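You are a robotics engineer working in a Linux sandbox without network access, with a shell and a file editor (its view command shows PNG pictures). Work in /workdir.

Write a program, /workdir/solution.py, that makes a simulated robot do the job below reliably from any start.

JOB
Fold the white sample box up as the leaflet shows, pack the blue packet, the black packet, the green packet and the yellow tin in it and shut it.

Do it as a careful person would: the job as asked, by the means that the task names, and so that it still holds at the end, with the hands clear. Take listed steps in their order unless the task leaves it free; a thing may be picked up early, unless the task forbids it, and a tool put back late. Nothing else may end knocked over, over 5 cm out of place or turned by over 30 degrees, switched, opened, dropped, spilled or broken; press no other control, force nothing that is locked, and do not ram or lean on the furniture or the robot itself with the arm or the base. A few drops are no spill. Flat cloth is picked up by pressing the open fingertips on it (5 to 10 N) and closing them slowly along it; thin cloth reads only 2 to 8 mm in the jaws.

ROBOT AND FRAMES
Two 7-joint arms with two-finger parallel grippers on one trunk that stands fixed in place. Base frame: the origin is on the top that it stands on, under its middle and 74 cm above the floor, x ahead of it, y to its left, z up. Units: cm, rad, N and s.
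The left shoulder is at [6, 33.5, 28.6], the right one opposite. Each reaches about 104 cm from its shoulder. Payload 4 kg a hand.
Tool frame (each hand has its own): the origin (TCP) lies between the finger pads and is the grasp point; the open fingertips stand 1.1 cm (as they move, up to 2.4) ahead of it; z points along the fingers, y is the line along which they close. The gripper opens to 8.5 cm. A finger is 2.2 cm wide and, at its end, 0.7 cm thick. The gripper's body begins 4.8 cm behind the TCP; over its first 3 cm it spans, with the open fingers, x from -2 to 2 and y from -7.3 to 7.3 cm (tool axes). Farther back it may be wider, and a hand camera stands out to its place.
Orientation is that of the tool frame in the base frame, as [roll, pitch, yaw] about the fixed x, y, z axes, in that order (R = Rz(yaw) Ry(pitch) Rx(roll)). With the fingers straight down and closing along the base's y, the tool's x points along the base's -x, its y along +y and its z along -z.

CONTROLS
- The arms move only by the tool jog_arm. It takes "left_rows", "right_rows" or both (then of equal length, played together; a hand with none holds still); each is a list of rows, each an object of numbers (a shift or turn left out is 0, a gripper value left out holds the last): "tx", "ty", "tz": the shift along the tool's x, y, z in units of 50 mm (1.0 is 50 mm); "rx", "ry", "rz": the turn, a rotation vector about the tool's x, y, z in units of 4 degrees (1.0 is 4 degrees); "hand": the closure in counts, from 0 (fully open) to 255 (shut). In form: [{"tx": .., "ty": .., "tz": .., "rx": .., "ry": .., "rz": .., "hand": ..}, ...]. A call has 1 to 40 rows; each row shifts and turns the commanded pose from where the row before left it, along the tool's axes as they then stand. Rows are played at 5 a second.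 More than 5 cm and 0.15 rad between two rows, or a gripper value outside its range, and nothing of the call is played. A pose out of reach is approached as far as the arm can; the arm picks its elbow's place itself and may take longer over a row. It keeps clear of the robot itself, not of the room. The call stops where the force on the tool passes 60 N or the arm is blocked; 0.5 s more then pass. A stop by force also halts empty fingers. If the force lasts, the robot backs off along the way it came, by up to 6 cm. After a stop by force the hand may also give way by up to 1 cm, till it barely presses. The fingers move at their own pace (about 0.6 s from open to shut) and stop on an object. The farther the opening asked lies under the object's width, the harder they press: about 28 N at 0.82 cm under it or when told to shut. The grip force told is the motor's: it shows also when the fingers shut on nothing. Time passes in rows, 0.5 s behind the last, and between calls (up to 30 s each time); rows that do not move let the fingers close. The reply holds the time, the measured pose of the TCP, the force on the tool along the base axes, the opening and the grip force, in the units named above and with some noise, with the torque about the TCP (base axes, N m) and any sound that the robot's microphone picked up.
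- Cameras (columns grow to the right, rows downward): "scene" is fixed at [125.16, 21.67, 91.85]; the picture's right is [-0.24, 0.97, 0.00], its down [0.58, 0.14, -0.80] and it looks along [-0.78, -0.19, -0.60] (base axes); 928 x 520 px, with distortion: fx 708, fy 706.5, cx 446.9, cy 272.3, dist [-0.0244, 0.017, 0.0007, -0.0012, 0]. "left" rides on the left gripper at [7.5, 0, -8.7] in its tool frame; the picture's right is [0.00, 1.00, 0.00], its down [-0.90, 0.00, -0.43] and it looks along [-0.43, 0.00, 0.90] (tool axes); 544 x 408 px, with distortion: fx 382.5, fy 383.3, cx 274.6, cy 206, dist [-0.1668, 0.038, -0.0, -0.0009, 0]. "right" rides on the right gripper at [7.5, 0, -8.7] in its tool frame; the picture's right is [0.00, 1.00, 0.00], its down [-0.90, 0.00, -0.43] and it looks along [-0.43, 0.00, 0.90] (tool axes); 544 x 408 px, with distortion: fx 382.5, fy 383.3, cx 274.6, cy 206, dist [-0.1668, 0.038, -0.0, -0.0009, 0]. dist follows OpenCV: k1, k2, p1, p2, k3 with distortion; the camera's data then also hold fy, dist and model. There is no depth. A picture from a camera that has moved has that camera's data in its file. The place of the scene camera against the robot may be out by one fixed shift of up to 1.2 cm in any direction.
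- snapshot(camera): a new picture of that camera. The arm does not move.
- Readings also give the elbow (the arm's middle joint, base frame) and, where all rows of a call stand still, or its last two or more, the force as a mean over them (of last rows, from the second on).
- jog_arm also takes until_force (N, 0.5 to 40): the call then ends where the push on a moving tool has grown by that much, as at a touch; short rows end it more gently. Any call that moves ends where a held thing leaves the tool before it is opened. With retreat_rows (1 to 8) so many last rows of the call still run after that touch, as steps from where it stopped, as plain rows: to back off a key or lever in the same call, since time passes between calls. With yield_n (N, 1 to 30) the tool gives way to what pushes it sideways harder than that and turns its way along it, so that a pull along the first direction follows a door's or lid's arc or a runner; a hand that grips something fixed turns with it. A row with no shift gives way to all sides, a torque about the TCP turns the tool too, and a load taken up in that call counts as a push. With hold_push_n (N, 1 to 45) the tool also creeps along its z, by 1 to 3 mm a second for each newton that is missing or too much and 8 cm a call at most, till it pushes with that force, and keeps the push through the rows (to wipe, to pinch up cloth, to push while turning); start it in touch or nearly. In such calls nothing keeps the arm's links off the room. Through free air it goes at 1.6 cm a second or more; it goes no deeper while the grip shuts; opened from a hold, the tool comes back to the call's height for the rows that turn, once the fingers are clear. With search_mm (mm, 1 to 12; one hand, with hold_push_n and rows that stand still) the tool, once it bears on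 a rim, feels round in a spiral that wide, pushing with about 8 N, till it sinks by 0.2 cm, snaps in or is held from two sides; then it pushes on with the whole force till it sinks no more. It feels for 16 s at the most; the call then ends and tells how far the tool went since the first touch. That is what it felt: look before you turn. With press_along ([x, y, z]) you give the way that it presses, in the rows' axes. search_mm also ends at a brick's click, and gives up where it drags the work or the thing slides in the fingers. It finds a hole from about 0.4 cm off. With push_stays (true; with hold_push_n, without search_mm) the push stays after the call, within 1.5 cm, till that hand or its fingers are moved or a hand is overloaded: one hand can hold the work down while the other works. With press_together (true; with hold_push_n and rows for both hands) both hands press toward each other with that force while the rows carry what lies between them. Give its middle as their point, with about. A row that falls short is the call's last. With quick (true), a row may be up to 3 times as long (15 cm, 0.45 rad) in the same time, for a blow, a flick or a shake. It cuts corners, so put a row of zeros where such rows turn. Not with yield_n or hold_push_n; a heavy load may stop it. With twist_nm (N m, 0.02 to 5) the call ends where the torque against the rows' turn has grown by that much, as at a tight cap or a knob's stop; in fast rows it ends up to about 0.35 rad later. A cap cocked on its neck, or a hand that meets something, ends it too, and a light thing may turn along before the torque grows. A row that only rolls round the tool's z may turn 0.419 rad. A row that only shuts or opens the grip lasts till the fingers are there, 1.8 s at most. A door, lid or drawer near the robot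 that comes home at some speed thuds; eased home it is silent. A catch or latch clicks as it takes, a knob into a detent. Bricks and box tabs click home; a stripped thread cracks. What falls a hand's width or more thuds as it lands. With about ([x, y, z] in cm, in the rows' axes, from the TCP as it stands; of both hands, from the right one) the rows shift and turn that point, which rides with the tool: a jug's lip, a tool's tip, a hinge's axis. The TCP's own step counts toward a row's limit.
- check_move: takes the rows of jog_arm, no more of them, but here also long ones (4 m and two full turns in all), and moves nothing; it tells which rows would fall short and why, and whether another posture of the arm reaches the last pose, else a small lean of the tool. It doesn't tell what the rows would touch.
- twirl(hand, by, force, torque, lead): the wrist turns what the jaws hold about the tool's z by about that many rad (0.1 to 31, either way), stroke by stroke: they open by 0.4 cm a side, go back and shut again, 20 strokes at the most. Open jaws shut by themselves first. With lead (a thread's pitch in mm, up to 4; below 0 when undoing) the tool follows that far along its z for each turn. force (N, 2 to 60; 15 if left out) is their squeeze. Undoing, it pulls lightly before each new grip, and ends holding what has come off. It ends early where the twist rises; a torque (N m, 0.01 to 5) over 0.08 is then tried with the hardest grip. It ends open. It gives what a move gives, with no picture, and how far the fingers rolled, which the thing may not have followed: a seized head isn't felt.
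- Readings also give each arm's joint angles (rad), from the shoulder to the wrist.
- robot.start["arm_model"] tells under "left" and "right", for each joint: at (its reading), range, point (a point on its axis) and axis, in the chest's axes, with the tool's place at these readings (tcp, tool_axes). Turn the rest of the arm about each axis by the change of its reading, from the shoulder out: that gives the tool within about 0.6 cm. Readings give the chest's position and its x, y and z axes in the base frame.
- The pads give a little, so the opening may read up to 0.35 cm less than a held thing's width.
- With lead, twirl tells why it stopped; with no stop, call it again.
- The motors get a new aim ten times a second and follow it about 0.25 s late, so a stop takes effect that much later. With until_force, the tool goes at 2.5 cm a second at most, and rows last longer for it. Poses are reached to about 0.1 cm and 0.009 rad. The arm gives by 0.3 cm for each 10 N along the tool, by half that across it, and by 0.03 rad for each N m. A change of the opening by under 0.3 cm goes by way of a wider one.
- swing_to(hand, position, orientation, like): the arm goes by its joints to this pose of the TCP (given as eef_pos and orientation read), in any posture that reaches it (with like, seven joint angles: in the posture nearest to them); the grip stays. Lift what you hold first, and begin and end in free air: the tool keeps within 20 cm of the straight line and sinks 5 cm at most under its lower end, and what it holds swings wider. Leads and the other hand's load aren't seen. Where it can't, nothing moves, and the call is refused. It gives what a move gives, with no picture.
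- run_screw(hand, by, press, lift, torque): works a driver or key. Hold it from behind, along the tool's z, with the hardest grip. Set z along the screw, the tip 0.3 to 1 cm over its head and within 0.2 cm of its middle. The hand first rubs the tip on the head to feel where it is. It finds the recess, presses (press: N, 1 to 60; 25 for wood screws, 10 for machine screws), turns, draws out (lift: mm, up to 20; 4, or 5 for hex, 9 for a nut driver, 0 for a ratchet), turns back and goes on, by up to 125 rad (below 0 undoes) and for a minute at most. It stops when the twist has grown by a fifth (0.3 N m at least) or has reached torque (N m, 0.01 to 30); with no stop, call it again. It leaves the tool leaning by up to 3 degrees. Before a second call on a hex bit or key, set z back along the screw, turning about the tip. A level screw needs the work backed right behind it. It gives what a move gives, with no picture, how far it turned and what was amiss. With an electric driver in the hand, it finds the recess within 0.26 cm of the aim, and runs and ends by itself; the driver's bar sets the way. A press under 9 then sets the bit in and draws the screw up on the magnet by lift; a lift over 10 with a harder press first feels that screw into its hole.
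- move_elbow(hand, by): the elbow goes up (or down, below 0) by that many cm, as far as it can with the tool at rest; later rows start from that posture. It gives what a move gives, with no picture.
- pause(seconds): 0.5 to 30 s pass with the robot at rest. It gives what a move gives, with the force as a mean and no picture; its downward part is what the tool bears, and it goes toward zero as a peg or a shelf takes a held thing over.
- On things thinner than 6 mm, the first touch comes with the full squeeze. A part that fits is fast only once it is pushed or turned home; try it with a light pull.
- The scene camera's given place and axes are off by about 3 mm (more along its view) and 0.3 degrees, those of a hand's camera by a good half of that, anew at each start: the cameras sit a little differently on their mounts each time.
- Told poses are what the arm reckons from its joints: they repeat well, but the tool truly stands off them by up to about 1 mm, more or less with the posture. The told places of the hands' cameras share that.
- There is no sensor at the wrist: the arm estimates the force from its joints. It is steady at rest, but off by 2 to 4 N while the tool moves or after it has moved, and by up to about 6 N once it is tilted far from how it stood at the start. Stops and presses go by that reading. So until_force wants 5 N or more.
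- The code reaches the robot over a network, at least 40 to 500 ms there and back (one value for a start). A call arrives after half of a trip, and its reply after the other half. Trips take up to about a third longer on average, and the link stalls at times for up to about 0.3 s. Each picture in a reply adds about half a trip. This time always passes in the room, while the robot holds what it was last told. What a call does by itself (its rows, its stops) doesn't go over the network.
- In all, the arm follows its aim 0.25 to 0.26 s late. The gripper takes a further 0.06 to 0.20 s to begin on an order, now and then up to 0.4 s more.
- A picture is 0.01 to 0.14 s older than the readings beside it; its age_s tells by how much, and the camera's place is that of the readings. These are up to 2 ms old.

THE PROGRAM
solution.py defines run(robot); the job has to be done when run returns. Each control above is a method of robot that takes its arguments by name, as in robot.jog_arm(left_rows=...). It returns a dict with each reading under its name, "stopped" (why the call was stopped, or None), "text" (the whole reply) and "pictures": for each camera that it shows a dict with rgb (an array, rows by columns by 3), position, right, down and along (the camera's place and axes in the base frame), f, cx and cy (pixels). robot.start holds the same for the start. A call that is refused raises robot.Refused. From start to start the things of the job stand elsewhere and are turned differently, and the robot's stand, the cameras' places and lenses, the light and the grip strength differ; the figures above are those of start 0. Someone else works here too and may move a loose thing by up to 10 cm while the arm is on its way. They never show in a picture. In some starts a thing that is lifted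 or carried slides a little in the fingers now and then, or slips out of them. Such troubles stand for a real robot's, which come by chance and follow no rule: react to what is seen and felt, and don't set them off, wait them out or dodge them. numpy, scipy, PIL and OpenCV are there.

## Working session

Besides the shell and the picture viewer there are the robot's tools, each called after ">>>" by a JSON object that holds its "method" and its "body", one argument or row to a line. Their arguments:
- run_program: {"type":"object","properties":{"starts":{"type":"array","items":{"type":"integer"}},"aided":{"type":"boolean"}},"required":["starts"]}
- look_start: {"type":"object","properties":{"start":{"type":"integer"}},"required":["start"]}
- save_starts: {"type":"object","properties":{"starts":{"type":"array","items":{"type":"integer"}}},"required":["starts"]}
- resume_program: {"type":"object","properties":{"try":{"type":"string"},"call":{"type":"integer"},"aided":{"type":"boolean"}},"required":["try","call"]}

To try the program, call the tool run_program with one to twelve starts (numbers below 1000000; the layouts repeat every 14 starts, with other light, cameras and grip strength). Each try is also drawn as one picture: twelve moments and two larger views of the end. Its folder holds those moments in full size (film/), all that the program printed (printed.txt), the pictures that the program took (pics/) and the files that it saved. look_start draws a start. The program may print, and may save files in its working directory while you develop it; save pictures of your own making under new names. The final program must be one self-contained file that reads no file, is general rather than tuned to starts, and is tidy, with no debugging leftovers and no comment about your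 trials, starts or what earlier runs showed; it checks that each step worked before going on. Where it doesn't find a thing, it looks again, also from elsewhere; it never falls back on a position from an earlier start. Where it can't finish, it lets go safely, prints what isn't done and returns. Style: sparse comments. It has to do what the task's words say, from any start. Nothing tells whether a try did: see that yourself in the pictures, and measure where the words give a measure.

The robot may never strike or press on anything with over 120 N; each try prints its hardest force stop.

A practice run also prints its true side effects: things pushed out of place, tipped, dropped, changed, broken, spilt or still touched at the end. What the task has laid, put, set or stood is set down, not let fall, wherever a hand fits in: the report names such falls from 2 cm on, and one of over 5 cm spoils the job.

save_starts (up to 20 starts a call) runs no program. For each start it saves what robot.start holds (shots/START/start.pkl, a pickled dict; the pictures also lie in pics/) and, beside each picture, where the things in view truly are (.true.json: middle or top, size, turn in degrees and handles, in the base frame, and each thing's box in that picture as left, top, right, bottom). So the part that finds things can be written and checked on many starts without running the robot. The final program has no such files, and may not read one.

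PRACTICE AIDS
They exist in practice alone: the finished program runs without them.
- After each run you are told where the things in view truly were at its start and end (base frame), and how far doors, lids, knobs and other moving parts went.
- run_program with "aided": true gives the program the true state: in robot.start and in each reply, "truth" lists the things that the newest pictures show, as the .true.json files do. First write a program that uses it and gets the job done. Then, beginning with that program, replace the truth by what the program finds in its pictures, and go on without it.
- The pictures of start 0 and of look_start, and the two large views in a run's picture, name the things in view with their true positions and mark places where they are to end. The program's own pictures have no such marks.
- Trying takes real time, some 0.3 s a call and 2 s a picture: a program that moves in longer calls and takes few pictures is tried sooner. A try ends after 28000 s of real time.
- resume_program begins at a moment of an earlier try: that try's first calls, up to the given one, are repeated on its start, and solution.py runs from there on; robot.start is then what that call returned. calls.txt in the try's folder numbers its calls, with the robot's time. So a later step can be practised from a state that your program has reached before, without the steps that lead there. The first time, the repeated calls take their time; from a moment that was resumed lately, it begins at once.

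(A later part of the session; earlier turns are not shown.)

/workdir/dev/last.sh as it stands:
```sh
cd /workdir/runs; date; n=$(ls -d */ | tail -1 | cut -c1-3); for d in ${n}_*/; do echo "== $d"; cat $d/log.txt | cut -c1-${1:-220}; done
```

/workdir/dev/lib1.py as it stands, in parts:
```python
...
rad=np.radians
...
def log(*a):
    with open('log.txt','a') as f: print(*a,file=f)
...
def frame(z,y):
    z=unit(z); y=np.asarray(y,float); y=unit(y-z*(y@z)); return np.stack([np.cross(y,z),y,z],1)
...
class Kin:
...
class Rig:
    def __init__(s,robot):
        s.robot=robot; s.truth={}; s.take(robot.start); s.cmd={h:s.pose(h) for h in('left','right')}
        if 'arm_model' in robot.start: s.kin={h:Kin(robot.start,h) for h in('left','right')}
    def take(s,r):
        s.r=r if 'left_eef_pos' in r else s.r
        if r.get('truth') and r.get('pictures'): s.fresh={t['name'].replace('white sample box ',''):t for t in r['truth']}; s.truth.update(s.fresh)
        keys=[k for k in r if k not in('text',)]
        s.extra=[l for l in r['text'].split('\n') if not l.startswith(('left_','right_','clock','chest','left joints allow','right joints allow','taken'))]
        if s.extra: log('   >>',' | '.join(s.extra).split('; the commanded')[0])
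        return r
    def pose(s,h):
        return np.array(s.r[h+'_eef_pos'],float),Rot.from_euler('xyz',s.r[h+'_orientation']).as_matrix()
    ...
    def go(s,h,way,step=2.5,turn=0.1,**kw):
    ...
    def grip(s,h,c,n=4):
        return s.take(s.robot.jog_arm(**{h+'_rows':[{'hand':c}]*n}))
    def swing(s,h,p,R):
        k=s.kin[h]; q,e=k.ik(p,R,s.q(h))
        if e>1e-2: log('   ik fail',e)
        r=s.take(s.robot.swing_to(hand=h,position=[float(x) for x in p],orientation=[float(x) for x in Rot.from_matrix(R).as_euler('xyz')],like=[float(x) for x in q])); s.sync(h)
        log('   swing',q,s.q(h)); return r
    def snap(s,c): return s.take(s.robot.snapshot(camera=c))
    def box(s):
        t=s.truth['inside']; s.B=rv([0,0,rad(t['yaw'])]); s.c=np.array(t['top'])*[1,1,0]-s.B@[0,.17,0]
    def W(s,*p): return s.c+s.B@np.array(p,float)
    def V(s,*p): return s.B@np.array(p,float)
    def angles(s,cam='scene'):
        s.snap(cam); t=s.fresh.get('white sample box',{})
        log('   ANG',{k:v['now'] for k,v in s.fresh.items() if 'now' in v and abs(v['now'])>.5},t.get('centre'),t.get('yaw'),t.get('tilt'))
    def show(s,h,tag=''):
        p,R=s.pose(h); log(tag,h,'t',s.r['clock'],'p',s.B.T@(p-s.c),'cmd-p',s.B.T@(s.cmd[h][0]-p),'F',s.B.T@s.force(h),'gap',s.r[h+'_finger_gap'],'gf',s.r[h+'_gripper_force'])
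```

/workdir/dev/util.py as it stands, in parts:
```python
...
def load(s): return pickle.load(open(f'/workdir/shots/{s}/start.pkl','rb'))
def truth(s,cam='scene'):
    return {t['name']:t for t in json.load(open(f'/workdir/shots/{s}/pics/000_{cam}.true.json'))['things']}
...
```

View /tmp/a.png

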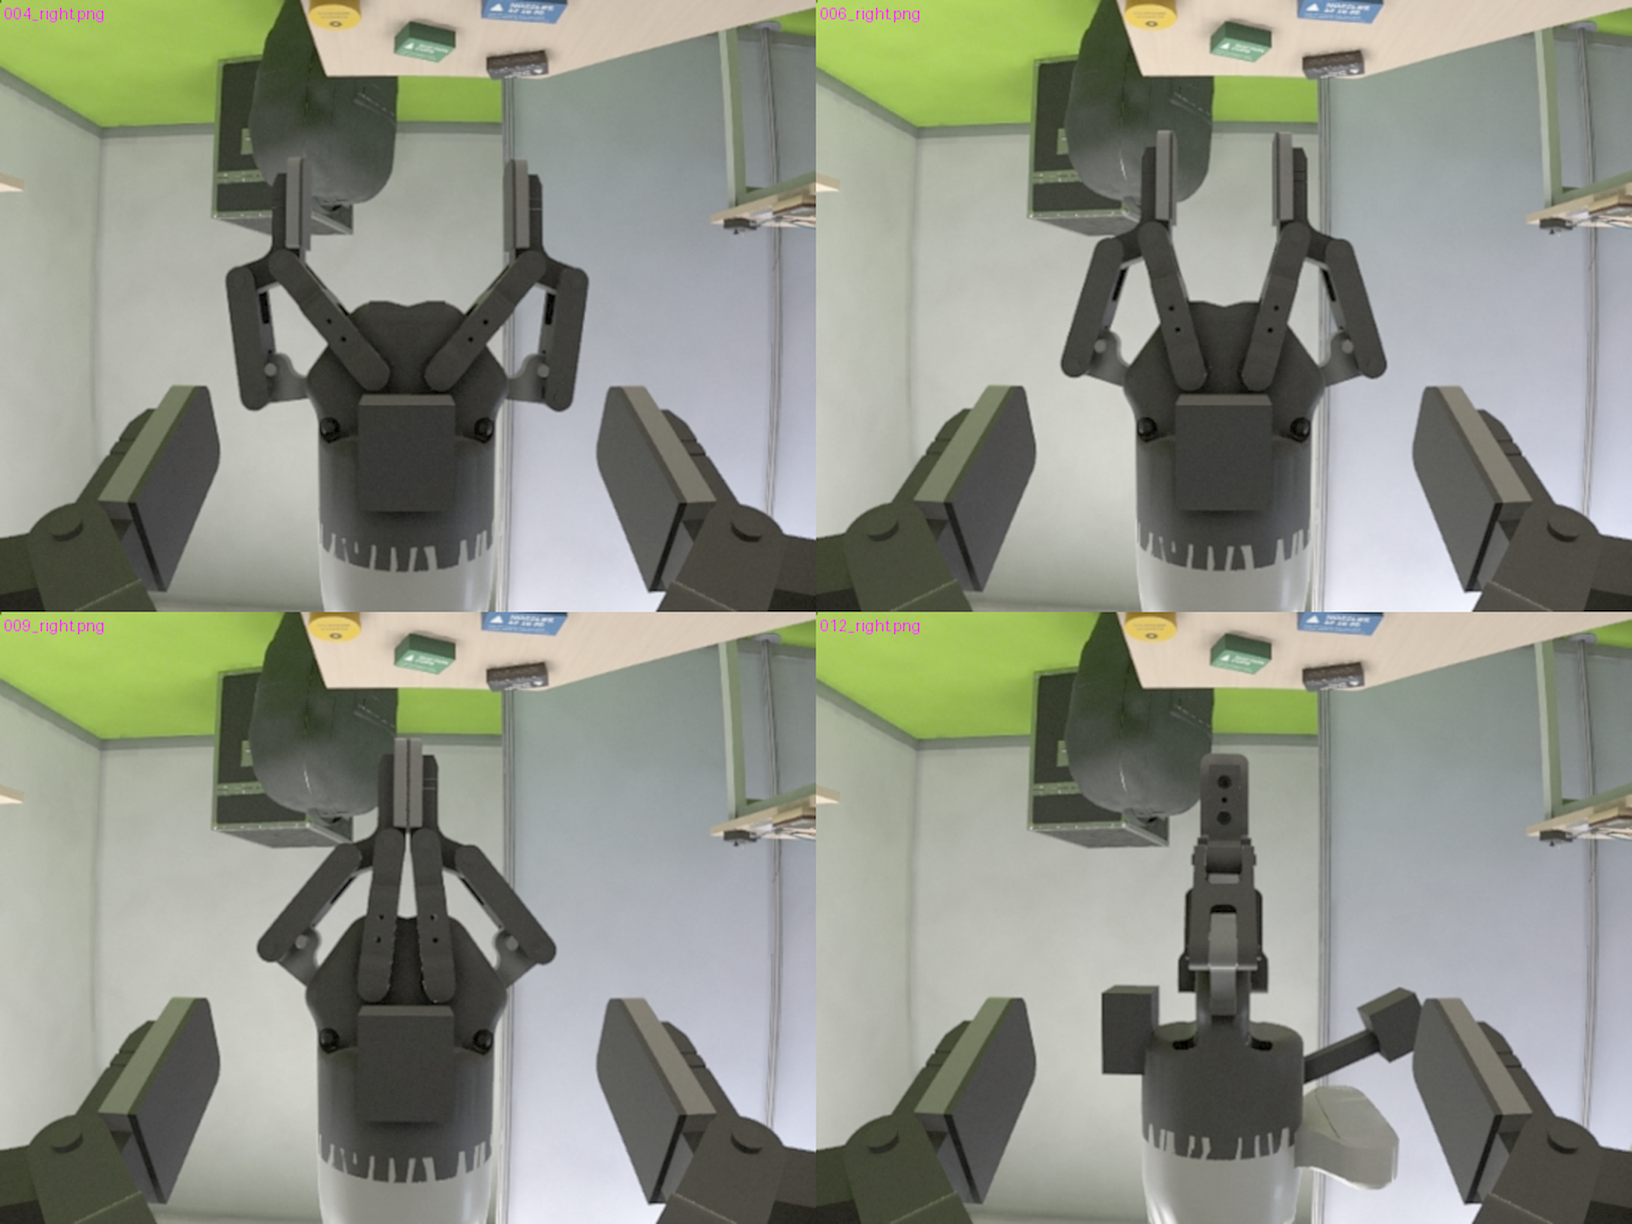

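```bash
cd /workdir/dev && cat >> lib1.py <<'E'
def tipz(gap): return np.sqrt(5.7**2-(gap/2-.55)**2)-3.29
def cnt(gap): return float(np.clip(255*(1-gap/8.5),0,255))
E
cat > e4.py <<'E'
def run(robot):
    g=Rig(robot); g.box(); W,V=g.W,g.V
    A=abs(robot.start['pictures']['scene']['f']-682.7)<.01
    h,l='right','left'
    def ori(t):
        L=frame(V(-np.sin(t),0,-np.cos(t)),V(1,0,0))
        if L[1,0]<0: L=frame(L[:,2],-L[:,1])
        return L
    s=np.sign(ori(0)[:,1]@V(1,0,0))
    if A:
        H=frame(V(0,-np.sin(rad(20)),-np.cos(rad(20))),Y)
        g.go(h,[(W(0,6.5,9),H,255),(W(0,6.5,2.7),H)],4)
        g.go(h,[g.cmd[h]]*3,hold_push_n=30,push_stays=True,press_along=[float(x) for x in H.T@-Z]); g.show(h,'hold')
        L=ori(rad(3.5)); tip=np.array([0,s*4.25,1.06])
        P=lambda x,z:(W(x,-4,z)-L@tip,L)
        g.swing(l,*P(14.3,6)); g.angles(); g.box()
        g.go(l,[P(14.1,.8)]); g.go(l,[P(14.1,-1)],.2,until_force=5); g.show(l,'table'); g.show(h)
        z0=(g.pose(l)[0]+L@tip)[2]; log('z0',z0)
        r=5.1-.75
        g.go(l,[P(8.65+r,z0-.05)],.3); g.show(l,'pre'); g.show(h); g.angles()
        for a in(5,10,15,20,30):
            g.go(l,[P(8.65+r*np.cos(rad(a)),z0+5.1*np.sin(rad(a)))],.3); g.show(l,a); g.angles()
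        if g.truth['right side']['now']<5: return
    else:
        g.go(h,[(g.cmd[h][0]+[0,-20,5],g.cmd[h][1])],4)
        def Q(t,gap,x,z): 
            L=ori(rad(t)); return (W(x,-2,z)-L@[0,-s*gap/2,tipz(gap)],L,cnt(gap))
        g.grip(l,cnt(6.8),1)
        g.swing(l,*Q(3,6.8,7.2,6)[:2])
        g.go(l,[Q(3,6.8,7.2,1)]); g.go(l,[Q(3,6.8,7.2,-.5)],.3); g.show(l,'press')
        g.go(l,[Q(3,6.4,7.3,-.5),Q(3,6,7.4,-.5),Q(3,5.6,7.5,-.5)]); g.show(l,'pinch'); g.angles()
        for a,gap in((5,5.6),(10,5.6),(15,5.2),(20,5.2),(30,4.8)):
            g.go(l,[Q(3-a,gap,7.5,-.5)],.3,.04); g.show(l,a); g.angles()
        g.go(l,[Q(-27,6.5,7.5,-.3)]); g.show(l,'open'); g.angles()
        return
    g.go(l,[P(8.65+4.4*np.cos(rad(a)),z0+4.3*np.sin(rad(a))) for a in range(35,61,5)],.5); g.show(l,60); g.angles()
    for x,z in((8.8,4),(7,4),(5.5,3)):
        g.go(l,[P(x,z)],1); g.show(l,x); g.angles()
        g.go(l,[P(12.5,3)],2); g.show(l,'back'); g.angles()
    g.take(robot.pause(seconds=6)); g.angles(); g.show(h)
E
cat lib1.py e4.py > ../solution.py
```

```text
(no output)
```

>>> {"method": "run_program", "body": {
  "starts": [7,21],
  "aided": true
}}

```text
start 7: the program ran to its end; ended at 17 s after 18 calls; force stops 0; side effects: kit box is still touched; picture: runs/006_start7/film.png
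truly, at the start (base frame, cm): white sample box middle [52.2, 13.5, 0.2], turned 177.0 degrees; blue packet middle [45.0, 42.5, 1.0], turned 176.0 degrees; white sample box inside top [52.2, 13.3, 0.3], turned 177.0 degrees; black packet middle [42.9, 56.3, 0.9], turned 22.0 degrees; green packet middle [53.5, 51.1, 1.0], turned 156.0 degrees; yellow tin middle [61.8, 44.5, 0.9], turned -1.0 degrees; white sample box right back ear middle [40.5, 3.9, 0.2], turned to 0.0 degrees (shut 90.0, open 0.0); leaflet middle [16.5, -5.2, 13.3], turned 90.0 degrees; white sample box right lid wing middle [41.1, -6.2, 0.2], turned to 0.0 degrees (shut 90.0, open 0.0); white sample box right side middle [41.0, 14.0, 0.2], turned to -0.0 degrees (shut 90.0, open 0.0); white sample box back wall middle [51.7, 3.3, 0.2], turned to -0.0 degrees (shut 90.0, open 0.0); white sample box lid middle [51.2, -6.4, 0.2], turned to -0.0 degrees (shut 90.0, open 0.0); white sample box inner wall middle [53.0, 29.4, 0.2], turned to -0.0 degrees (shut 90.0, open 0.0); white sample box right front ear middle [41.5, 24.3, 0.2], turned to -0.0 degrees (shut 90.0, open 0.0); white sample box wall top middle [52.9, 26.6, 0.2], turned to -0.0 degrees (shut 90.0, open 0.0); white sample box lid flap middle [50.8, -15.6, 0.2], turned to 0.0 degrees (shut 90.0, open 0.0)
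truly, at the end (base frame, cm): white sample box middle [52.6, 13.7, 0.1], turned 177.0 degrees; blue packet middle [45.0, 42.5, 1.0], turned 176.0 degrees; white sample box inside top [52.6, 13.5, 0.3], turned 177.0 degrees; black packet middle [42.9, 56.3, 0.9], turned 22.0 degrees; green packet middle [53.5, 51.1, 1.0], turned 156.0 degrees; yellow tin middle [61.8, 44.5, 0.9], turned -1.0 degrees; white sample box back wall middle [52.1, 3.5, 0.2], turned to 0.3 degrees (shut 90.0, open 0.0); white sample box right side middle [41.4, 14.3, 0.2], turned to 0.7 degrees (shut 90.0, open 0.0); white sample box right front ear middle [42.0, 24.6, 0.2], turned to -0.0 degrees (shut 90.0, open 0.0); white sample box front wall middle [53.2, 23.9, 0.2], turned to -0.0 degrees (shut 90.0, open 0.0); white sample box right back ear middle [40.9, 4.2, 0.2], turned to 0.1 degrees (shut 90.0, open 0.0); white sample box left back ear middle [63.2, 3.0, 0.2], turned to 0.1 degrees (shut 90.0, open 0.0); white sample box wall top middle [53.3, 26.8, 0.2], turned to -0.0 degrees (shut 90.0, open 0.0); white sample box left side middle [63.8, 13.1, 0.2], turned to 0.1 degrees (shut 90.0, open 0.0); white sample box lid middle [51.5, -6.2, 0.2], turned to -0.3 degrees (shut 90.0, open 0.0); white sample box inner wall middle [53.5, 29.7, 0.2], turned to -0.0 degrees (shut 90.0, open 0.0)
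truly, parts that move: white sample box right back ear turns from 90 (shut) to 0 (open) degrees: 0 at the start, 0 to 0.1 on the way, 0.1 at the end; white sample box right lid wing turns from 90 (shut) to 0 (open) degrees: 0 at the start, 0 to 0 on the way, -0 at the end; white sample box right side turns from 90 (shut) to 0 (open) degrees: -0 at the start, -0 to 3.3 on the way, 0.7 at the end; white sample box back wall turns from 90 (shut) to 0 (open) degrees: -0 at the start, -0 to 0.3 on the way, 0.3 at the end; white sample box lid turns from 90 (shut) to 0 (open) degrees: -0 at the start, -0.3 to -0 on the way, -0.3 at the end; white sample box inner wall turns from 90 (shut) to 0 (open) degrees: -0 at the start, -0 to -0 on the way, -0 at the end; white sample box right front ear turns from 90 (shut) to 0 (open) degrees: -0 at the start, -0 to -0 on the way, -0 at the end; white sample box wall top turns from 90 (shut) to 0 (open) degrees: -0 at the start, -0 to -0 on the way, -0 at the end

start 21: the program ran to its end; ended at 19 s after 19 calls; force stops 0; side effects: kit box is still touched; picture: runs/006_start21/film.png
truly, at the start (base frame, cm): white sample box middle [52.2, 13.5, 0.2], turned 177.0 degrees; blue packet middle [45.0, 42.5, 1.0], turned 176.0 degrees; white sample box inside top [52.2, 13.3, 0.3], turned 177.0 degrees; black packet middle [42.9, 56.3, 0.9], turned 22.0 degrees; green packet middle [53.5, 51.1, 1.0], turned 156.0 degrees; yellow tin middle [61.8, 44.5, 0.9], turned -1.0 degrees; white sample box right back ear middle [40.5, 3.9, 0.2], turned to 0.0 degrees (shut 90.0, open 0.0); white sample box right side middle [41.0, 14.0, 0.2], turned to -0.0 degrees (shut 90.0, open 0.0); white sample box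 back wall middle [51.7, 3.3, 0.2], turned to -0.0 degrees (shut 90.0, open 0.0); white sample box right lid wing middle [41.1, -6.2, 0.2], turned to 0.0 degrees (shut 90.0, open 0.0); white sample box lid middle [51.2, -6.4, 0.2], turned to -0.0 degrees (shut 90.0, open 0.0); white sample box right front ear middle [41.5, 24.3, 0.2], turned to -0.0 degrees (shut 90.0, open 0.0); white sample box front wall middle [52.7, 23.7, 0.2], turned to -0.0 degrees (shut 90.0, open 0.0); white sample box left back ear middle [62.9, 2.8, 0.2], turned to 0.0 degrees (shut 90.0, open 0.0); white sample box left side middle [63.4, 12.9, 0.2], turned to -0.0 degrees (shut 90.0, open 0.0); white sample box wall top middle [52.9, 26.6, 0.2], turned to -0.0 degrees (shut 90.0, open 0.0)
truly, at the end (base frame, cm): white sample box middle [52.5, 13.4, 0.2], turned 177.0 degrees; blue packet middle [45.0, 42.5, 1.0], turned 176.0 degrees; white sample box inside top [52.5, 13.3, 0.3], turned 177.0 degrees; black packet middle [42.9, 56.3, 0.9], turned 22.0 degrees; green packet middle [53.5, 51.1, 1.0], turned 156.0 degrees; yellow tin middle [61.8, 44.5, 0.9], turned -1.0 degrees; white sample box right side middle [41.3, 14.0, 0.2], turned to 0.1 degrees (shut 90.0, open 0.0); white sample box right front ear middle [41.8, 24.2, 0.2], turned to 0.0 degrees (shut 90.0, open 0.0); white sample box right back ear middle [40.8, 3.8, 0.2], turned to 0.1 degrees (shut 90.0, open 0.0); white sample box front wall middle [52.9, 23.7, 0.2], turned to 0.0 degrees (shut 90.0, open 0.0); white sample box wall top middle [53.1, 26.5, 0.2], turned to -0.0 degrees (shut 90.0, open 0.0); white sample box back wall middle [52.0, 3.2, 0.2], turned to 0.0 degrees (shut 90.0, open 0.0); white sample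 box inner wall middle [53.2, 29.4, 0.2], turned to -0.0 degrees (shut 90.0, open 0.0); white sample box left side middle [63.7, 12.9, 0.2], turned to -0.0 degrees (shut 90.0, open 0.0); white sample box right lid wing middle [41.4, -6.3, 0.2], turned to 0.1 degrees (shut 90.0, open 0.0); white sample box left front ear middle [64.1, 23.2, 0.2], turned to 0.0 degrees (shut 90.0, open 0.0)
truly, parts that move: white sample box right back ear turns from 90 (shut) to 0 (open) degrees: 0 at the start, 0 to 0.1 on the way, 0.1 at the end; white sample box right side turns from 90 (shut) to 0 (open) degrees: -0 at the start, -0 to 9.4 on the way, 0.1 at the end; white sample box back wall turns from 90 (shut) to 0 (open) degrees: -0 at the start, -0 to 0.1 on the way, 0 at the end; white sample box right lid wing turns from 90 (shut) to 0 (open) degrees: 0 at the start, 0 to 0.1 on the way, 0.1 at the end; white sample box lid turns from 90 (shut) to 0 (open) degrees: -0 at the start, -0 to -0 on the way, -0 at the end; white sample box right front ear turns from 90 (shut) to 0 (open) degrees: -0 at the start, -0 to -0 on the way, 0 at the end; white sample box front wall turns from 90 (shut) to 0 (open) degrees: -0 at the start, -0 to 0.2 on the way, 0 at the end; white sample box left back ear turns from 90 (shut) to 0 (open) degrees: 0 at the start, 0 to 0 on the way, 0 at the end
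```

```bash
sh /workdir/dev/last.sh
```

```text
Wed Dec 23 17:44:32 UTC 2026
== 006_start21/
   swing [ 0.42  0.53 -0.05  2.05  0.1   0.52 -2.06] [ 0.43  0.53 -0.04  2.05  0.08  0.51 -2.05]
press left t 8.7 p [10.71 -2.05  1.73] cmd-p [-0.03  0.05 -0.76] F [ 3.73 -2.31 20.5 ] gap 7.04 gf 7.4
pinch left t 9.8 p [10.84 -2.02  2.01] cmd-p [-0.44  0.02 -0.71] F [11.75 -0.69 22.1 ] gap 5.91 gf 14.4
   ANG {} [52.2, 13.5, 0.2] 177.0 0
5 left t 11.1 p [10.31 -1.98  2.17] cmd-p [-0.08 -0.02 -0.63] F [ 6.5  -1.66 17.2 ] gap 5.89 gf 11.0
   ANG {'right side': 3.9} [52.7, 13.4, 0.2] 177.0 0
10 left t 12.4 p [10.12 -1.98  2.42] cmd-p [-0.07 -0.02 -0.65] F [ 7.26 -0.92 17.  ] gap 5.89 gf 11.7
   ANG {'right side': 9.3} [52.7, 13.4, 0.2] 177.0 0
   >> stopped in row 3 (left hand): the held thing left the tool
15 left t 14.1 p [ 9.21 -1.96  2.61] cmd-p [0. 0. 0.] F [1.44 1.28 4.4 ] gap 5.24 gf 0.2
   ANG {} [52.9, 13.3, 0.2] 177.0 0
20 left t 15.4 p [ 9.11 -2.    2.4 ] cmd-p [ 0.29 -0.   -0.2 ] F [-1.23  0.54  6.6 ] gap 5.31 gf 1.3
   ANG {} [52.5, 13.4, 0.2] 177.0 0
30 left t 17.1 p [ 8.68 -2.02  2.47] cmd-p [ 0.01  0.02 -0.01] F [1.45 0.98 5.  ] gap 4.97 gf 0.0
   ANG {} [52.3, 13.5, 0.2] 178.0 0
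open left t 18.4 p [ 9.52 -2.01  2.7 ] cmd-p [0.09 0.01 0.02] F [1.39 0.17 4.  ] gap 6.67 gf 0.9
   ANG {} [52.5, 13.4, 0.2] 177.0 0
== 006_start7/
hold right t 3.6 p [-0.08  6.48  2.55] cmd-p [0.08 0.02 0.15] F [ 4.12  6.68 17.42] gap 0.0 gf 17.8
   swing [ 0.49  0.52  0.11  2.07 -0.08  0.49 -1.85] [ 0.51  0.53  0.14  2.07 -0.11  0.49 -1.81]
   ANG {} [52.3, 13.6, 0.1] 177.0 0
   >> stopped in row 6 (left hand): the force on the tool changed by as much as was asked
table left t 9.8 p [ 9.87 -4.05  1.35] cmd-p [0. 0. 0.] F [ 1.63 -0.52  0.5 ] gap 8.51 gf 0.1
 right t 9.8 p [-0.09  6.54  2.54] cmd-p [0.19 0.06 0.16] F [ 6.95  8.88 29.2 ] gap 0.0 gf 17.8
z0 0.032520820649679205
pre left t 11.2 p [ 9.26 -4.09  1.3 ] cmd-p [-0.43  0.09  0.  ] F [6.66 0.95 3.1 ] gap 8.51 gf 0.1
 right t 11.2 p [-0.2   6.48  2.53] cmd-p [0.3  0.13 0.17] F [ 3.91  7.52 27.5 ] gap 0.0 gf 17.4
   ANG {} [52.5, 13.7, 0.2] 177.0 0
5 left t 12.4 p [ 9.18 -4.14  1.63] cmd-p [-0.37  0.14  0.16] F [ 5.06 -0.94  0.1 ] gap 8.51 gf 0.4
   ANG {'right side': 3.3} [52.6, 13.7, 0.1] 177.0 0
10 left t 13.5 p [ 8.76 -3.99  2.26] cmd-p [-0.   -0.01 -0.02] F [0.29 0.22 0.9 ] gap 8.51 gf 0.1
   ANG {'right side': 0.7} [52.6, 13.7, 0.1] 177.0 0
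15 left t 14.7 p [ 8.69 -3.97  2.7 ] cmd-p [-0.01 -0.03 -0.03] F [ 1.3  -0.03 -0.4 ] gap 8.51 gf 0.1
   ANG {'right side': 0.7} [52.6, 13.7, 0.1] 177.0 0
20 left t 15.8 p [ 8.55 -3.98  3.06] cmd-p [ 0.01 -0.02  0.03] F [-0.03  0.6  -2.6 ] gap 8.51 gf 0.0
   ANG {'right side': 0.7} [52.6, 13.7, 0.1] 177.0 0
30 left t 17.2 p [ 8.25 -4.    3.87] cmd-p [-0.01  0.    0.03] F [ 0.  0. -1.] gap 8.51 gf 0.2
   ANG {'right side': 0.7} [52.6, 13.7, 0.1] 177.0 0
```

```bash
cd /workdir/dev && cat > e5.py <<'E'
def run(robot):
    g=Rig(robot); g.box(); W,V=g.W,g.V
    A=abs(robot.start['pictures']['scene']['f']-682.7)<.01
    h,l='right','left'
    def ori(t):
        L=frame(V(-np.sin(t),0,-np.cos(t)),V(1,0,0))
        if L[1,0]<0: L=frame(L[:,2],-L[:,1])
        return L
    s=np.sign(ori(0)[:,1]@V(1,0,0))
    if A:
        H=frame(V(0,-np.sin(rad(25)),-np.cos(rad(25))),Y)
        g.go(h,[(W(0,6.5,9),H,255),(W(0,6.5,2.7),H)],4)
        g.go(h,[g.cmd[h]]*3,hold_push_n=25,push_stays=True,press_along=[float(x) for x in H.T@-Z]); g.show(h,'hold')
        L=ori(rad(-15)); tip=np.array([0,-s*4.25,1.06])
        P=lambda x,z:(W(-x,-5,z)-L@tip,L)
        g.swing(l,*P(14.6,6)); g.angles(); g.box()
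        g.go(l,[P(14.6,-1.3)]); g.show(l,'down')
        g.go(l,[P(13.0,-1.3)],.3); g.show(l,'pre'); g.show(h)
        for x,z in((12.9,-.5),(12.7,.3),(12.3,1),(11.5,1.7)):
            g.go(l,[P(x,z)],.4); g.show(l,(x,z)); g.angles()
        if g.truth['left side']['now']<5: return
        g.go(l,[P(14,1)],1); g.show(l,'back'); g.angles()
        g.go(l,[P(14.6,-1),P(13,-1),P(12.3,1),P(11.5,1.7)],.6)
        for x,z in((9,3),(7,4),(5.3,3)):
            g.go(l,[P(x,z)],1); g.show(l,x); g.angles()
            g.go(l,[P(12.5,2)],2); g.show(l,'back'); g.angles()
        g.take(robot.pause(seconds=6)); g.angles(); g.show(h)
    else:
        g.go(h,[(g.cmd[h][0]+[0,-20,5],g.cmd[h][1])],4)
        def Q(t,gap,x,z,c=None): 
            L=ori(rad(t)); return (W(x,-2,z)-L@[0,-s*(gap/2+.7),tipz(gap)],L,cnt(c or gap))
        g.grip(l,cnt(6.8),1)
        g.swing(l,*Q(3,6.8,6.6,6)[:2])
        g.go(l,[Q(3,6.8,6.6,1)]); g.go(l,[Q(3,6.8,6.6,-.9)],.3); g.show(l,'press')
        g.go(l,[Q(3,6.4,6.9,-.9,5.7),Q(3,6,7.0,-.9,5.0)]); g.show(l,'pinch'); g.angles()
        gap=g.r[l+'_finger_gap']
        for aa in((3,6,9,12,15),(18,21,24),(27,30,33)):
            g.go(l,[Q(3-a,gap,7,-.9,gap-.9) for a in aa],1,.1); g.show(l,aa); g.angles()
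        g.go(l,[Q(-30,7,7,-.3)]); g.show(l,'open'); g.angles()
E
cat lib1.py e5.py > ../solution.py
```

```text
(no output)
```

>>> {"method": "run_program", "body": {
  "starts": [7,21],
  "aided": true
}}

```text
start 7: the program ran to its end; ended at 37 s after 31 calls; force stops 0; side effects: kit box is still touched; picture: runs/007_start7/film.png
truly, at the start (base frame, cm): white sample box middle [52.2, 13.5, 0.2], turned 177.0 degrees; blue packet middle [45.0, 42.5, 1.0], turned 176.0 degrees; white sample box inside top [52.2, 13.3, 0.3], turned 177.0 degrees; black packet middle [42.9, 56.3, 0.9], turned 22.0 degrees; green packet middle [53.5, 51.1, 1.0], turned 156.0 degrees; yellow tin middle [61.8, 44.5, 0.9], turned -1.0 degrees; white sample box right back ear middle [40.5, 3.9, 0.2], turned to 0.0 degrees (shut 90.0, open 0.0); leaflet middle [16.5, -5.2, 13.3], turned 90.0 degrees; white sample box right lid wing middle [41.1, -6.2, 0.2], turned to 0.0 degrees (shut 90.0, open 0.0); white sample box right side middle [41.0, 14.0, 0.2], turned to -0.0 degrees (shut 90.0, open 0.0); white sample box back wall middle [51.7, 3.3, 0.2], turned to -0.0 degrees (shut 90.0, open 0.0); white sample box lid middle [51.2, -6.4, 0.2], turned to -0.0 degrees (shut 90.0, open 0.0); white sample box inner wall middle [53.0, 29.4, 0.2], turned to -0.0 degrees (shut 90.0, open 0.0); white sample box right front ear middle [41.5, 24.3, 0.2], turned to -0.0 degrees (shut 90.0, open 0.0); white sample box wall top middle [52.9, 26.6, 0.2], turned to -0.0 degrees (shut 90.0, open 0.0); white sample box lid flap middle [50.8, -15.6, 0.2], turned to 0.0 degrees (shut 90.0, open 0.0)
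truly, at the end (base frame, cm): white sample box middle [52.1, 13.9, 0.1], turned 179.0 degrees; blue packet middle [45.0, 42.5, 1.0], turned 176.0 degrees; white sample box inside top [52.1, 13.7, 0.3], turned 179.0 degrees; black packet middle [42.9, 56.3, 0.9], turned 22.0 degrees; green packet middle [53.5, 51.1, 1.0], turned 156.0 degrees; yellow tin middle [61.8, 44.5, 0.9], turned -1.0 degrees; white sample box back wall middle [52.0, 3.7, 0.2], turned to 0.3 degrees (shut 90.0, open 0.0); white sample box left side middle [61.7, 13.8, 2.5], turned to 68.0 degrees (shut 90.0, open 0.0); white sample box left front ear middle [61.9, 24.0, 2.5], turned to -0.3 degrees (shut 90.0, open 0.0); white sample box left back ear middle [61.6, 3.6, 2.5], turned to -0.4 degrees (shut 90.0, open 0.0); white sample box front wall middle [52.3, 24.1, 0.2], turned to -0.0 degrees (shut 90.0, open 0.0); white sample box right back ear middle [40.8, 3.9, 0.2], turned to 0.2 degrees (shut 90.0, open 0.0); white sample box wall top middle [52.3, 27.0, 0.2], turned to -0.0 degrees (shut 90.0, open 0.0); white sample box right side middle [40.9, 14.1, 0.2], turned to 0.1 degrees (shut 90.0, open 0.0); white sample box lid middle [51.8, -6.0, 0.2], turned to -0.3 degrees (shut 90.0, open 0.0); white sample box inner wall middle [52.4, 29.9, 0.2], turned to -0.0 degrees (shut 90.0, open 0.0)
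truly, parts that move: white sample box right back ear turns from 90 (shut) to 0 (open) degrees: 0 at the start, 0 to 0.2 on the way, 0.2 at the end; white sample box right lid wing turns from 90 (shut) to 0 (open) degrees: 0 at the start, 0 to 0 on the way, 0 at the end; white sample box right side turns from 90 (shut) to 0 (open) degrees: -0 at the start, -0 to 0.1 on the way, 0.1 at the end; white sample box back wall turns from 90 (shut) to 0 (open) degrees: -0 at the start, -0 to 0.3 on the way, 0.3 at the end; white sample box lid turns from 90 (shut) to 0 (open) degrees: -0 at the start, -0.3 to -0 on the way, -0.3 at the end; white sample box inner wall turns from 90 (shut) to 0 (open) degrees: -0 at the start, -0 to -0 on the way, -0 at the end; white sample box right front ear turns from 90 (shut) to 0 (open) degrees: -0 at the start, -0 to -0 on the way, -0 at the end; white sample box wall top turns from 90 (shut) to 0 (open) degrees: -0 at the start, -0 to -0 on the way, -0 at the end

start 21: the program ran to its end; ended at 16 s after 15 calls; force stops 1, the hardest at 60 N; side effects: kit box is still touched; picture: runs/007_start21/film.png
truly, at the start (base frame, cm): white sample box middle [52.2, 13.5, 0.2], turned 177.0 degrees; blue packet middle [45.0, 42.5, 1.0], turned 176.0 degrees; white sample box inside top [52.2, 13.3, 0.3], turned 177.0 degrees; black packet middle [42.9, 56.3, 0.9], turned 22.0 degrees; green packet middle [53.5, 51.1, 1.0], turned 156.0 degrees; yellow tin middle [61.8, 44.5, 0.9], turned -1.0 degrees; white sample box right back ear middle [40.5, 3.9, 0.2], turned to 0.0 degrees (shut 90.0, open 0.0); white sample box right side middle [41.0, 14.0, 0.2], turned to -0.0 degrees (shut 90.0, open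 0.0); white sample box back wall middle [51.7, 3.3, 0.2], turned to -0.0 degrees (shut 90.0, open 0.0); white sample box right lid wing middle [41.1, -6.2, 0.2], turned to 0.0 degrees (shut 90.0, open 0.0); white sample box lid middle [51.2, -6.4, 0.2], turned to -0.0 degrees (shut 90.0, open 0.0); white sample box right front ear middle [41.5, 24.3, 0.2], turned to -0.0 degrees (shut 90.0, open 0.0); white sample box front wall middle [52.7, 23.7, 0.2], turned to -0.0 degrees (shut 90.0, open 0.0); white sample box left back ear middle [62.9, 2.8, 0.2], turned to 0.0 degrees (shut 90.0, open 0.0); white sample box left side middle [63.4, 12.9, 0.2], turned to -0.0 degrees (shut 90.0, open 0.0); white sample box wall top middle [52.9, 26.6, 0.2], turned to -0.0 degrees (shut 90.0, open 0.0)
truly, at the end (base frame, cm): white sample box middle [52.5, 13.5, 0.2], turned 177.0 degrees; blue packet middle [45.0, 42.5, 1.0], turned 176.0 degrees; white sample box inside top [52.5, 13.3, 0.3], turned 177.0 degrees; black packet middle [42.9, 56.3, 0.9], turned 22.0 degrees; green packet middle [53.5, 51.1, 1.0], turned 156.0 degrees; yellow tin middle [61.8, 44.5, 0.9], turned -1.0 degrees; white sample box right side middle [41.3, 14.0, 0.2], turned to 0.2 degrees (shut 90.0, open 0.0); white sample box right front ear middle [41.9, 24.3, 0.2], turned to 0.2 degrees (shut 90.0, open 0.0); white sample box right back ear middle [40.8, 3.9, 0.2], turned to 0.4 degrees (shut 90.0, open 0.0); white sample box front wall middle [53.0, 23.7, 0.2], turned to 0.1 degrees (shut 90.0, open 0.0); white sample box wall top middle [53.2, 26.6, 0.2], turned to -0.1 degrees (shut 90.0, open 0.0); white sample box back wall middle [52.0, 3.2, 0.2], turned to -0.0 degrees (shut 90.0,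 open 0.0); white sample box inner wall middle [53.3, 29.4, 0.2], turned to -0.1 degrees (shut 90.0, open 0.0); white sample box left side middle [63.7, 12.9, 0.2], turned to 0.0 degrees (shut 90.0, open 0.0); white sample box right lid wing middle [41.4, -6.3, 0.2], turned to 0.0 degrees (shut 90.0, open 0.0); white sample box left front ear middle [64.2, 23.1, 0.2], turned to 0.1 degrees (shut 90.0, open 0.0)
truly, parts that move: white sample box right back ear turns from 90 (shut) to 0 (open) degrees: 0 at the start, 0 to 0.4 on the way, 0.4 at the end; white sample box right side turns from 90 (shut) to 0 (open) degrees: -0 at the start, -0.1 to 0.3 on the way, 0.2 at the end; white sample box back wall turns from 90 (shut) to 0 (open) degrees: -0 at the start, -0 to 0.3 on the way, -0 at the end; white sample box right lid wing turns from 90 (shut) to 0 (open) degrees: 0 at the start, 0 to 0 on the way, 0 at the end; white sample box lid turns from 90 (shut) to 0 (open) degrees: -0 at the start, -0 to -0 on the way, -0 at the end; white sample box right front ear turns from 90 (shut) to 0 (open) degrees: -0 at the start, -0 to 0.2 on the way, 0.2 at the end; white sample box front wall turns from 90 (shut) to 0 (open) degrees: -0 at the start, -0 to 0.3 on the way, 0.1 at the end; white sample box left back ear turns from 90 (shut) to 0 (open) degrees: 0 at the start, 0 to 0 on the way, 0 at the end
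```

```bash
sh /workdir/dev/last.sh
```

```text
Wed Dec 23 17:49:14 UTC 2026
== 007_start21/
   swing [ 0.42  0.53 -0.05  2.05  0.1   0.52 -2.07] [ 0.44  0.53 -0.03  2.06  0.08  0.51 -2.05]
press left t 9.1 p [10.74 -2.    1.69] cmd-p [ 0.04  0.   -1.16] F [ 4.57 -3.07 29.3 ] gap 7.13 gf 11.7
pinch left t 10.1 p [11.21 -1.96  2.1 ] cmd-p [-0.41 -0.04 -1.34] F [14.46 -2.65 37.1 ] gap 5.47 gf 24.3
   ANG {} [52.1, 13.5, 0.2] 177.0 0
   >> stops so far: 1, the hardest at 60 N | stopped in row 2 (left hand): the force on the tool passed its limit at 60 N (the readings are from after the stop)
(3, 6, 9, 12, 15) left t 11.2 p [10.68 -1.86  2.41] cmd-p [0. 0. 0.] F [0.49 0.13 6.2 ] gap 4.49 gf 0.5
   ANG {} [53.0, 13.3, 0.2] 177.0 0
   >> stops so far: 1, the hardest at 60 N
(18, 21, 24) left t 13.1 p [ 9.45 -2.    2.25] cmd-p [ 0.05 -0.   -0.08] F [0.22 1.61 6.8 ] gap 4.76 gf 1.2
   ANG {} [52.2, 13.5, 0.2] 178.0 0
   >> stops so far: 1, the hardest at 60 N
(27, 30, 33) left t 14.3 p [ 9.05 -2.    2.48] cmd-p [-0.06 -0.    0.05] F [1.06 0.86 5.3 ] gap 4.71 gf 0.2
   ANG {} [52.2, 13.5, 0.2] 178.0 0
   >> stops so far: 1, the hardest at 60 N
open left t 15.7 p [ 9.92 -2.03  3.08] cmd-p [-0.08  0.03  0.09] F [1.88 0.4  2.9 ] gap 7.13 gf 0.1
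   ANG {} [52.5, 13.5, 0.2] 177.0 0
== 007_start7/
hold right t 3.6 p [-0.08  6.44  2.51] cmd-p [0.08 0.06 0.19] F [ 3.01  6.77 15.06] gap 0.0 gf 17.8
   swing [ 0.25  1.09  0.06  0.81 -0.1   1.5  -1.72] [ 0.27  1.09  0.1   0.81 -0.13  1.51 -1.7 ]
   ANG {} [52.3, 13.6, 0.2] 177.0 0
down left t 8.4 p [-10.76  -4.96   1.  ] cmd-p [-0.01 -0.04 -0.18] F [-0.11  0.19  1.1 ] gap 8.51 gf 0.1
pre left t 10.2 p [-9.48 -5.07  0.98] cmd-p [ 0.31  0.07 -0.16] F [-5.34 -1.28 -0.8 ] gap 8.51 gf 0.7
 right t 10.2 p [-0.06  6.46  2.49] cmd-p [0.15 0.15 0.21] F [ 3.24  8.78 23.5 ] gap 0.0 gf 17.6
(12.9, -0.5) left t 11.4 p [-9.39 -5.14  1.77] cmd-p [ 0.32  0.14 -0.15] F [-6.44 -1.24 -0.9 ] gap 8.58 gf 0.0
   ANG {'left side': 10.2} [52.3, 13.7, 0.1] 178.0 0
(12.7, 0.3) left t 12.7 p [-9.21 -5.24  2.46] cmd-p [ 0.34  0.24 -0.04] F [-6.51 -1.84 -2.3 ] gap 8.51 gf 0.7
   ANG {'left side': 18.2} [52.2, 13.7, 0.2] 178.0 0
(12.3, 1) left t 14.1 p [-8.84 -5.25  3.28] cmd-p [ 0.37  0.25 -0.16] F [-6.45 -1.14 -0.1 ] gap 8.58 gf 0.6
   ANG {'left side': 28.7} [52.2, 13.7, 0.1] 178.0 0
(11.5, 1.7) left t 15.4 p [-8.18 -5.25  4.21] cmd-p [ 0.51  0.25 -0.39] F [-10.07  -0.83   1.6 ] gap 8.58 gf 0.5
   ANG {'left side': 41.9} [52.2, 13.7, 0.1] 178.0 0
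back left t 16.8 p [-10.1   -4.97   3.17] cmd-p [-0.07 -0.03 -0.05] F [ 0.43 -0.48 -0.2 ] gap 8.51 gf 0.1
   ANG {'left side': 17.6} [52.2, 13.7, 0.1] 178.0 0
9 left t 21.4 p [-5.32 -5.02  5.26] cmd-p [ 0.15  0.02 -0.14] F [-5.09  1.64 -0.4 ] gap 8.51 gf 0.5
   ANG {'left side': 79.9} [52.2, 13.8, 0.1] 178.0 0
back left t 22.6 p [-8.55 -4.98  4.19] cmd-p [-0.12 -0.02 -0.07] F [-0.44  0.78  2.9 ] gap 8.51 gf 0.1
   ANG {'left side': 38.1} [52.2, 13.8, 0.1] 178.0 0
7 left t 24.5 p [-3.21 -5.    6.16] cmd-p [ 0.04 -0.   -0.04] F [-4.71  0.05 -2.5 ] gap 8.51 gf 0.1
   ANG {'left side': 109.9} [52.1, 13.8, 0.1] 179.0 0
back left t 25.9 p [-8.55 -5.03  4.15] cmd-p [-0.12  0.03 -0.03] F [-1.15 -1.06 -0.5 ] gap 8.51 gf 0.1
   ANG {'left side': 54.5} [52.1, 13.9, 0.1] 179.0 0
5.3 left t 28.2 p [-1.63 -4.99  5.27] cmd-p [ 0.16 -0.01 -0.15] F [-5.88  1.29  0.9 ] gap 8.51 gf 0.3
   ANG {'left side': 134.3} [52.1, 13.9, 0.1] 179.0 0
back left t 29.8 p [-8.56 -5.    4.13] cmd-p [-0.11 -0.   -0.01] F [-0.26  1.09 -0.3 ] gap 8.51 gf 0.0
   ANG {'left side': 68.0} [52.1, 13.9, 0.1] 179.0 0
   ANG {'left side': 68.0} [52.1, 13.9, 0.1] 179.0 0
 right t 36.6 p [-0.04  6.23  2.48] cmd-p [0.13 0.38 0.22] F [ 2.8   5.74 24.18] gap 0.0 gf 17.7
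```

```bash
cd /workdir/dev && python3 - <<'E'
s=open('lib1.py').read()
s=s.replace("s.robot=robot; s.truth={}; s.take(robot.start); s.cmd={h:s.pose(h) for h in('left','right')}\n        if 'arm_model' in robot.start: s.kin={h:Kin(robot.start,h) for h in('left','right')}",
"""s.robot=robot; s.truth={}; s.r=None; s.take(robot.start)
        if s.r is None: s.take(robot.pause(seconds=.5))
        if not s.truth: s.snap('scene')
        s.cmd={h:s.pose(h) for h in('left','right')}
        log('start keys',list(robot.start))
        st=robot.start if 'arm_model' in robot.start else pickle.load(open('/workdir/shots/7/start.pkl','rb'))
        s.kin={h:Kin(st,h) for h in('left','right')}""")
open('lib1.py','w').write(s)
E
cat > e6.py <<'E'
def run(robot):
    g=Rig(robot); g.box(); W,V=g.W,g.V
    h,l='right','left'
    L=g.cmd[l][1]; s=np.sign(L[:,1]@V(1,0,0)); tip=np.array([0,-s*4.25,1.06])
    P=lambda x,z:(W(-x,-3,z)-L@tip,L)
    def arc(a,r=4.2):
        a=rad(a); return P(8.65+r*np.cos(a)+.15*np.sin(a),.15+r*np.sin(a)-.25*np.cos(a))
    def fold(a,wait=0):
        g.go(l,[arc(b) for b in list(range(70,a,15))+[a]],1.2)
        if wait: g.take(robot.pause(seconds=wait))
        g.show(l,a); g.angles()
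        g.go(l,[arc(b) for b in range(a,60,-25)]+[arc(60)],2.5); g.angles()
    g.go(l,[arc(60)])
    fold(135); fold(135,6); fold(155); fold(170); fold(185)
    g.show(h)
    g.snap(h)
E
cat lib1.py e6.py > ../solution.py
```

```text
(no output)
```

>>> {"method": "resume_program", "body": {
  "try": "runs/007_start7",
  "call": 30,
  "aided": true
}}

```text
start 7: the program ran to its end; ended at 65 s after 24 calls; force stops 0; side effects: kit box is still touched; picture: runs/008_start7/film.png
truly, at the start (base frame, cm): white sample box middle [52.2, 13.5, 0.2], turned 177.0 degrees; blue packet middle [45.0, 42.5, 1.0], turned 176.0 degrees; white sample box inside top [52.2, 13.3, 0.3], turned 177.0 degrees; black packet middle [42.9, 56.3, 0.9], turned 22.0 degrees; green packet middle [53.5, 51.1, 1.0], turned 156.0 degrees; yellow tin middle [61.8, 44.5, 0.9], turned -1.0 degrees; white sample box right back ear middle [40.5, 3.9, 0.2], turned to 0.0 degrees (shut 90.0, open 0.0); leaflet middle [16.5, -5.2, 13.3], turned 90.0 degrees; white sample box right lid wing middle [41.1, -6.2, 0.2], turned to 0.0 degrees (shut 90.0, open 0.0); white sample box right side middle [41.0, 14.0, 0.2], turned to -0.0 degrees (shut 90.0, open 0.0); white sample box back wall middle [51.7, 3.3, 0.2], turned to -0.0 degrees (shut 90.0, open 0.0); white sample box lid middle [51.2, -6.4, 0.2], turned to -0.0 degrees (shut 90.0, open 0.0); white sample box inner wall middle [53.0, 29.4, 0.2], turned to -0.0 degrees (shut 90.0, open 0.0); white sample box right front ear middle [41.5, 24.3, 0.2], turned to -0.0 degrees (shut 90.0, open 0.0); white sample box wall top middle [52.9, 26.6, 0.2], turned to -0.0 degrees (shut 90.0, open 0.0); white sample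 box lid flap middle [50.8, -15.6, 0.2], turned to 0.0 degrees (shut 90.0, open 0.0)
truly, at the end (base frame, cm): white sample box middle [52.1, 13.9, 0.1], turned 179.0 degrees; blue packet middle [45.0, 42.5, 1.0], turned 176.0 degrees; white sample box inside top [52.1, 13.8, 0.3], turned 179.0 degrees; black packet middle [42.9, 56.3, 0.9], turned 22.0 degrees; green packet middle [53.5, 51.1, 1.0], turned 156.0 degrees; yellow tin middle [61.8, 44.5, 0.9], turned -1.0 degrees; white sample box back wall middle [52.0, 3.7, 0.2], turned to 0.3 degrees (shut 90.0, open 0.0); white sample box left side middle [60.9, 13.8, 2.7], turned to 87.6 degrees (shut 90.0, open 0.0); white sample box left front ear middle [62.8, 23.5, 2.6], turned to -36.4 degrees (shut 90.0, open 0.0); white sample box front wall middle [52.3, 24.2, 0.2], turned to -0.0 degrees (shut 90.0, open 0.0); white sample box left back ear middle [62.4, 4.2, 2.6], turned to -36.4 degrees (shut 90.0, open 0.0); white sample box right back ear middle [40.8, 3.9, 0.2], turned to 0.2 degrees (shut 90.0, open 0.0); white sample box wall top middle [52.3, 27.1, 0.2], turned to -0.0 degrees (shut 90.0, open 0.0); white sample box right side middle [40.9, 14.1, 0.2], turned to 0.1 degrees (shut 90.0, open 0.0); white sample box lid middle [51.9, -6.0, 0.2], turned to -0.3 degrees (shut 90.0, open 0.0); white sample box inner wall middle [52.3, 29.9, 0.2], turned to -0.0 degrees (shut 90.0, open 0.0)
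truly, parts that move: white sample box right back ear turns from 90 (shut) to 0 (open) degrees: 0 at the start, 0 to 0.2 on the way, 0.2 at the end; white sample box right lid wing turns from 90 (shut) to 0 (open) degrees: 0 at the start, 0 to 0 on the way, 0 at the end; white sample box right side turns from 90 (shut) to 0 (open) degrees: -0 at the start, -0 to 0.1 on the way, 0.1 at the end; white sample box back wall turns from 90 (shut) to 0 (open) degrees: -0 at the start, -0 to 0.3 on the way, 0.3 at the end; white sample box lid turns from 90 (shut) to 0 (open) degrees: -0 at the start, -0.3 to -0 on the way, -0.3 at the end; white sample box inner wall turns from 90 (shut) to 0 (open) degrees: -0 at the start, -0 to -0 on the way, -0 at the end; white sample box right front ear turns from 90 (shut) to 0 (open) degrees: -0 at the start, -0 to -0 on the way, -0 at the end; white sample box wall top turns from 90 (shut) to 0 (open) degrees: -0 at the start, -0 to -0 on the way, -0 at the end
```

```bash
sh /workdir/dev/last.sh 600
```

```text
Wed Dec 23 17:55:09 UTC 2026
== 008_start7/
start keys ['stopped', 'text', 'clock', 'left_eef_pos', 'left_orientation', 'left_force', 'left_mean force', 'left_moment', 'left_finger_gap', 'left_gripper_force', 'left_joint angles', 'left_elbow', 'right_eef_pos', 'right_orientation', 'right_force', 'right_mean force', 'right_still pressing with', 'right_moment', 'right_finger_gap', 'right_gripper_force', 'right_joint angles', 'right_elbow', 'chest position', 'chest axes', 'truth', 'pictures', 'arm_model']
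135 left t 39.5 p [-2.1  -3.12  5.55] cmd-p [ 0.15 -0.02 -0.14] F [-3.69 -0.76  0.6 ] gap 8.51 gf 0.3
   ANG {'left side': 131.5} [52.1, 13.9, 0.1] 179.0 0
   ANG {'left side': 70.8} [52.1, 13.9, 0.1] 179.0 0
135 left t 49.6 p [-2.03 -3.09  5.51] cmd-p [ 0.08 -0.05 -0.1 ] F [-3.17 -1.21  1.31] gap 8.51 gf 0.1
   ANG {'left side': 132.0} [52.1, 13.9, 0.1] 179.0 0
   ANG {'left side': 76.9} [52.1, 13.9, 0.1] 179.0 0
155 left t 53.4 p [-1.61 -3.09  4.92] cmd-p [ 0.54 -0.04 -0.65] F [-7.07 -1.82 11.3 ] gap 8.58 gf 0.1
   ANG {'left side': 140.3, 'left back ear': -10.1, 'left front ear': -10.1} [52.1, 13.9, 0.1] 179.0 0
   ANG {'left side': 79.6} [52.1, 13.9, 0.1] 179.0 0
   SHORT left [-1.02  0.07 -1.13]
170 left t 57.5 p [-1.72 -3.08  4.37] cmd-p [0. 0. 0.] F [-11.18  -1.1   14.1 ] gap 8.67 gf 1.4
   ANG {'left side': 144.5, 'left back ear': -19.6, 'left front ear': -19.6} [52.1, 13.9, 0.1] 179.0 0
   SHORT left [ 0.93 -0.02  1.32]
   ANG {'left side': 82.8, 'left front ear': -13.5, 'left back ear': -13.5} [52.1, 13.9, 0.1] 179.0 0
   SHORT left [-1.2   0.08 -1.53]
185 left t 62.3 p [-1.82 -3.07  3.68] cmd-p [0. 0. 0.] F [-8.71  0.75 21.1 ] gap 8.61 gf 0.0
   ANG {'left side': 151.9, 'left back ear': -43.5, 'left front ear': -43.6} [52.1, 13.9, 0.1] 179.0 0
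   SHORT left [ 1.08 -0.04  1.81]
   ANG {'left side': 87.8, 'left front ear': -36.4, 'left back ear': -36.4} [52.1, 13.9, 0.1] 179.0 0
 right t 64.3 p [-0.09  6.47  2.47] cmd-p [0.05 0.05 0.  ] F [ 3.89  6.37 25.2 ] gap 0.0 gf 16.9
```

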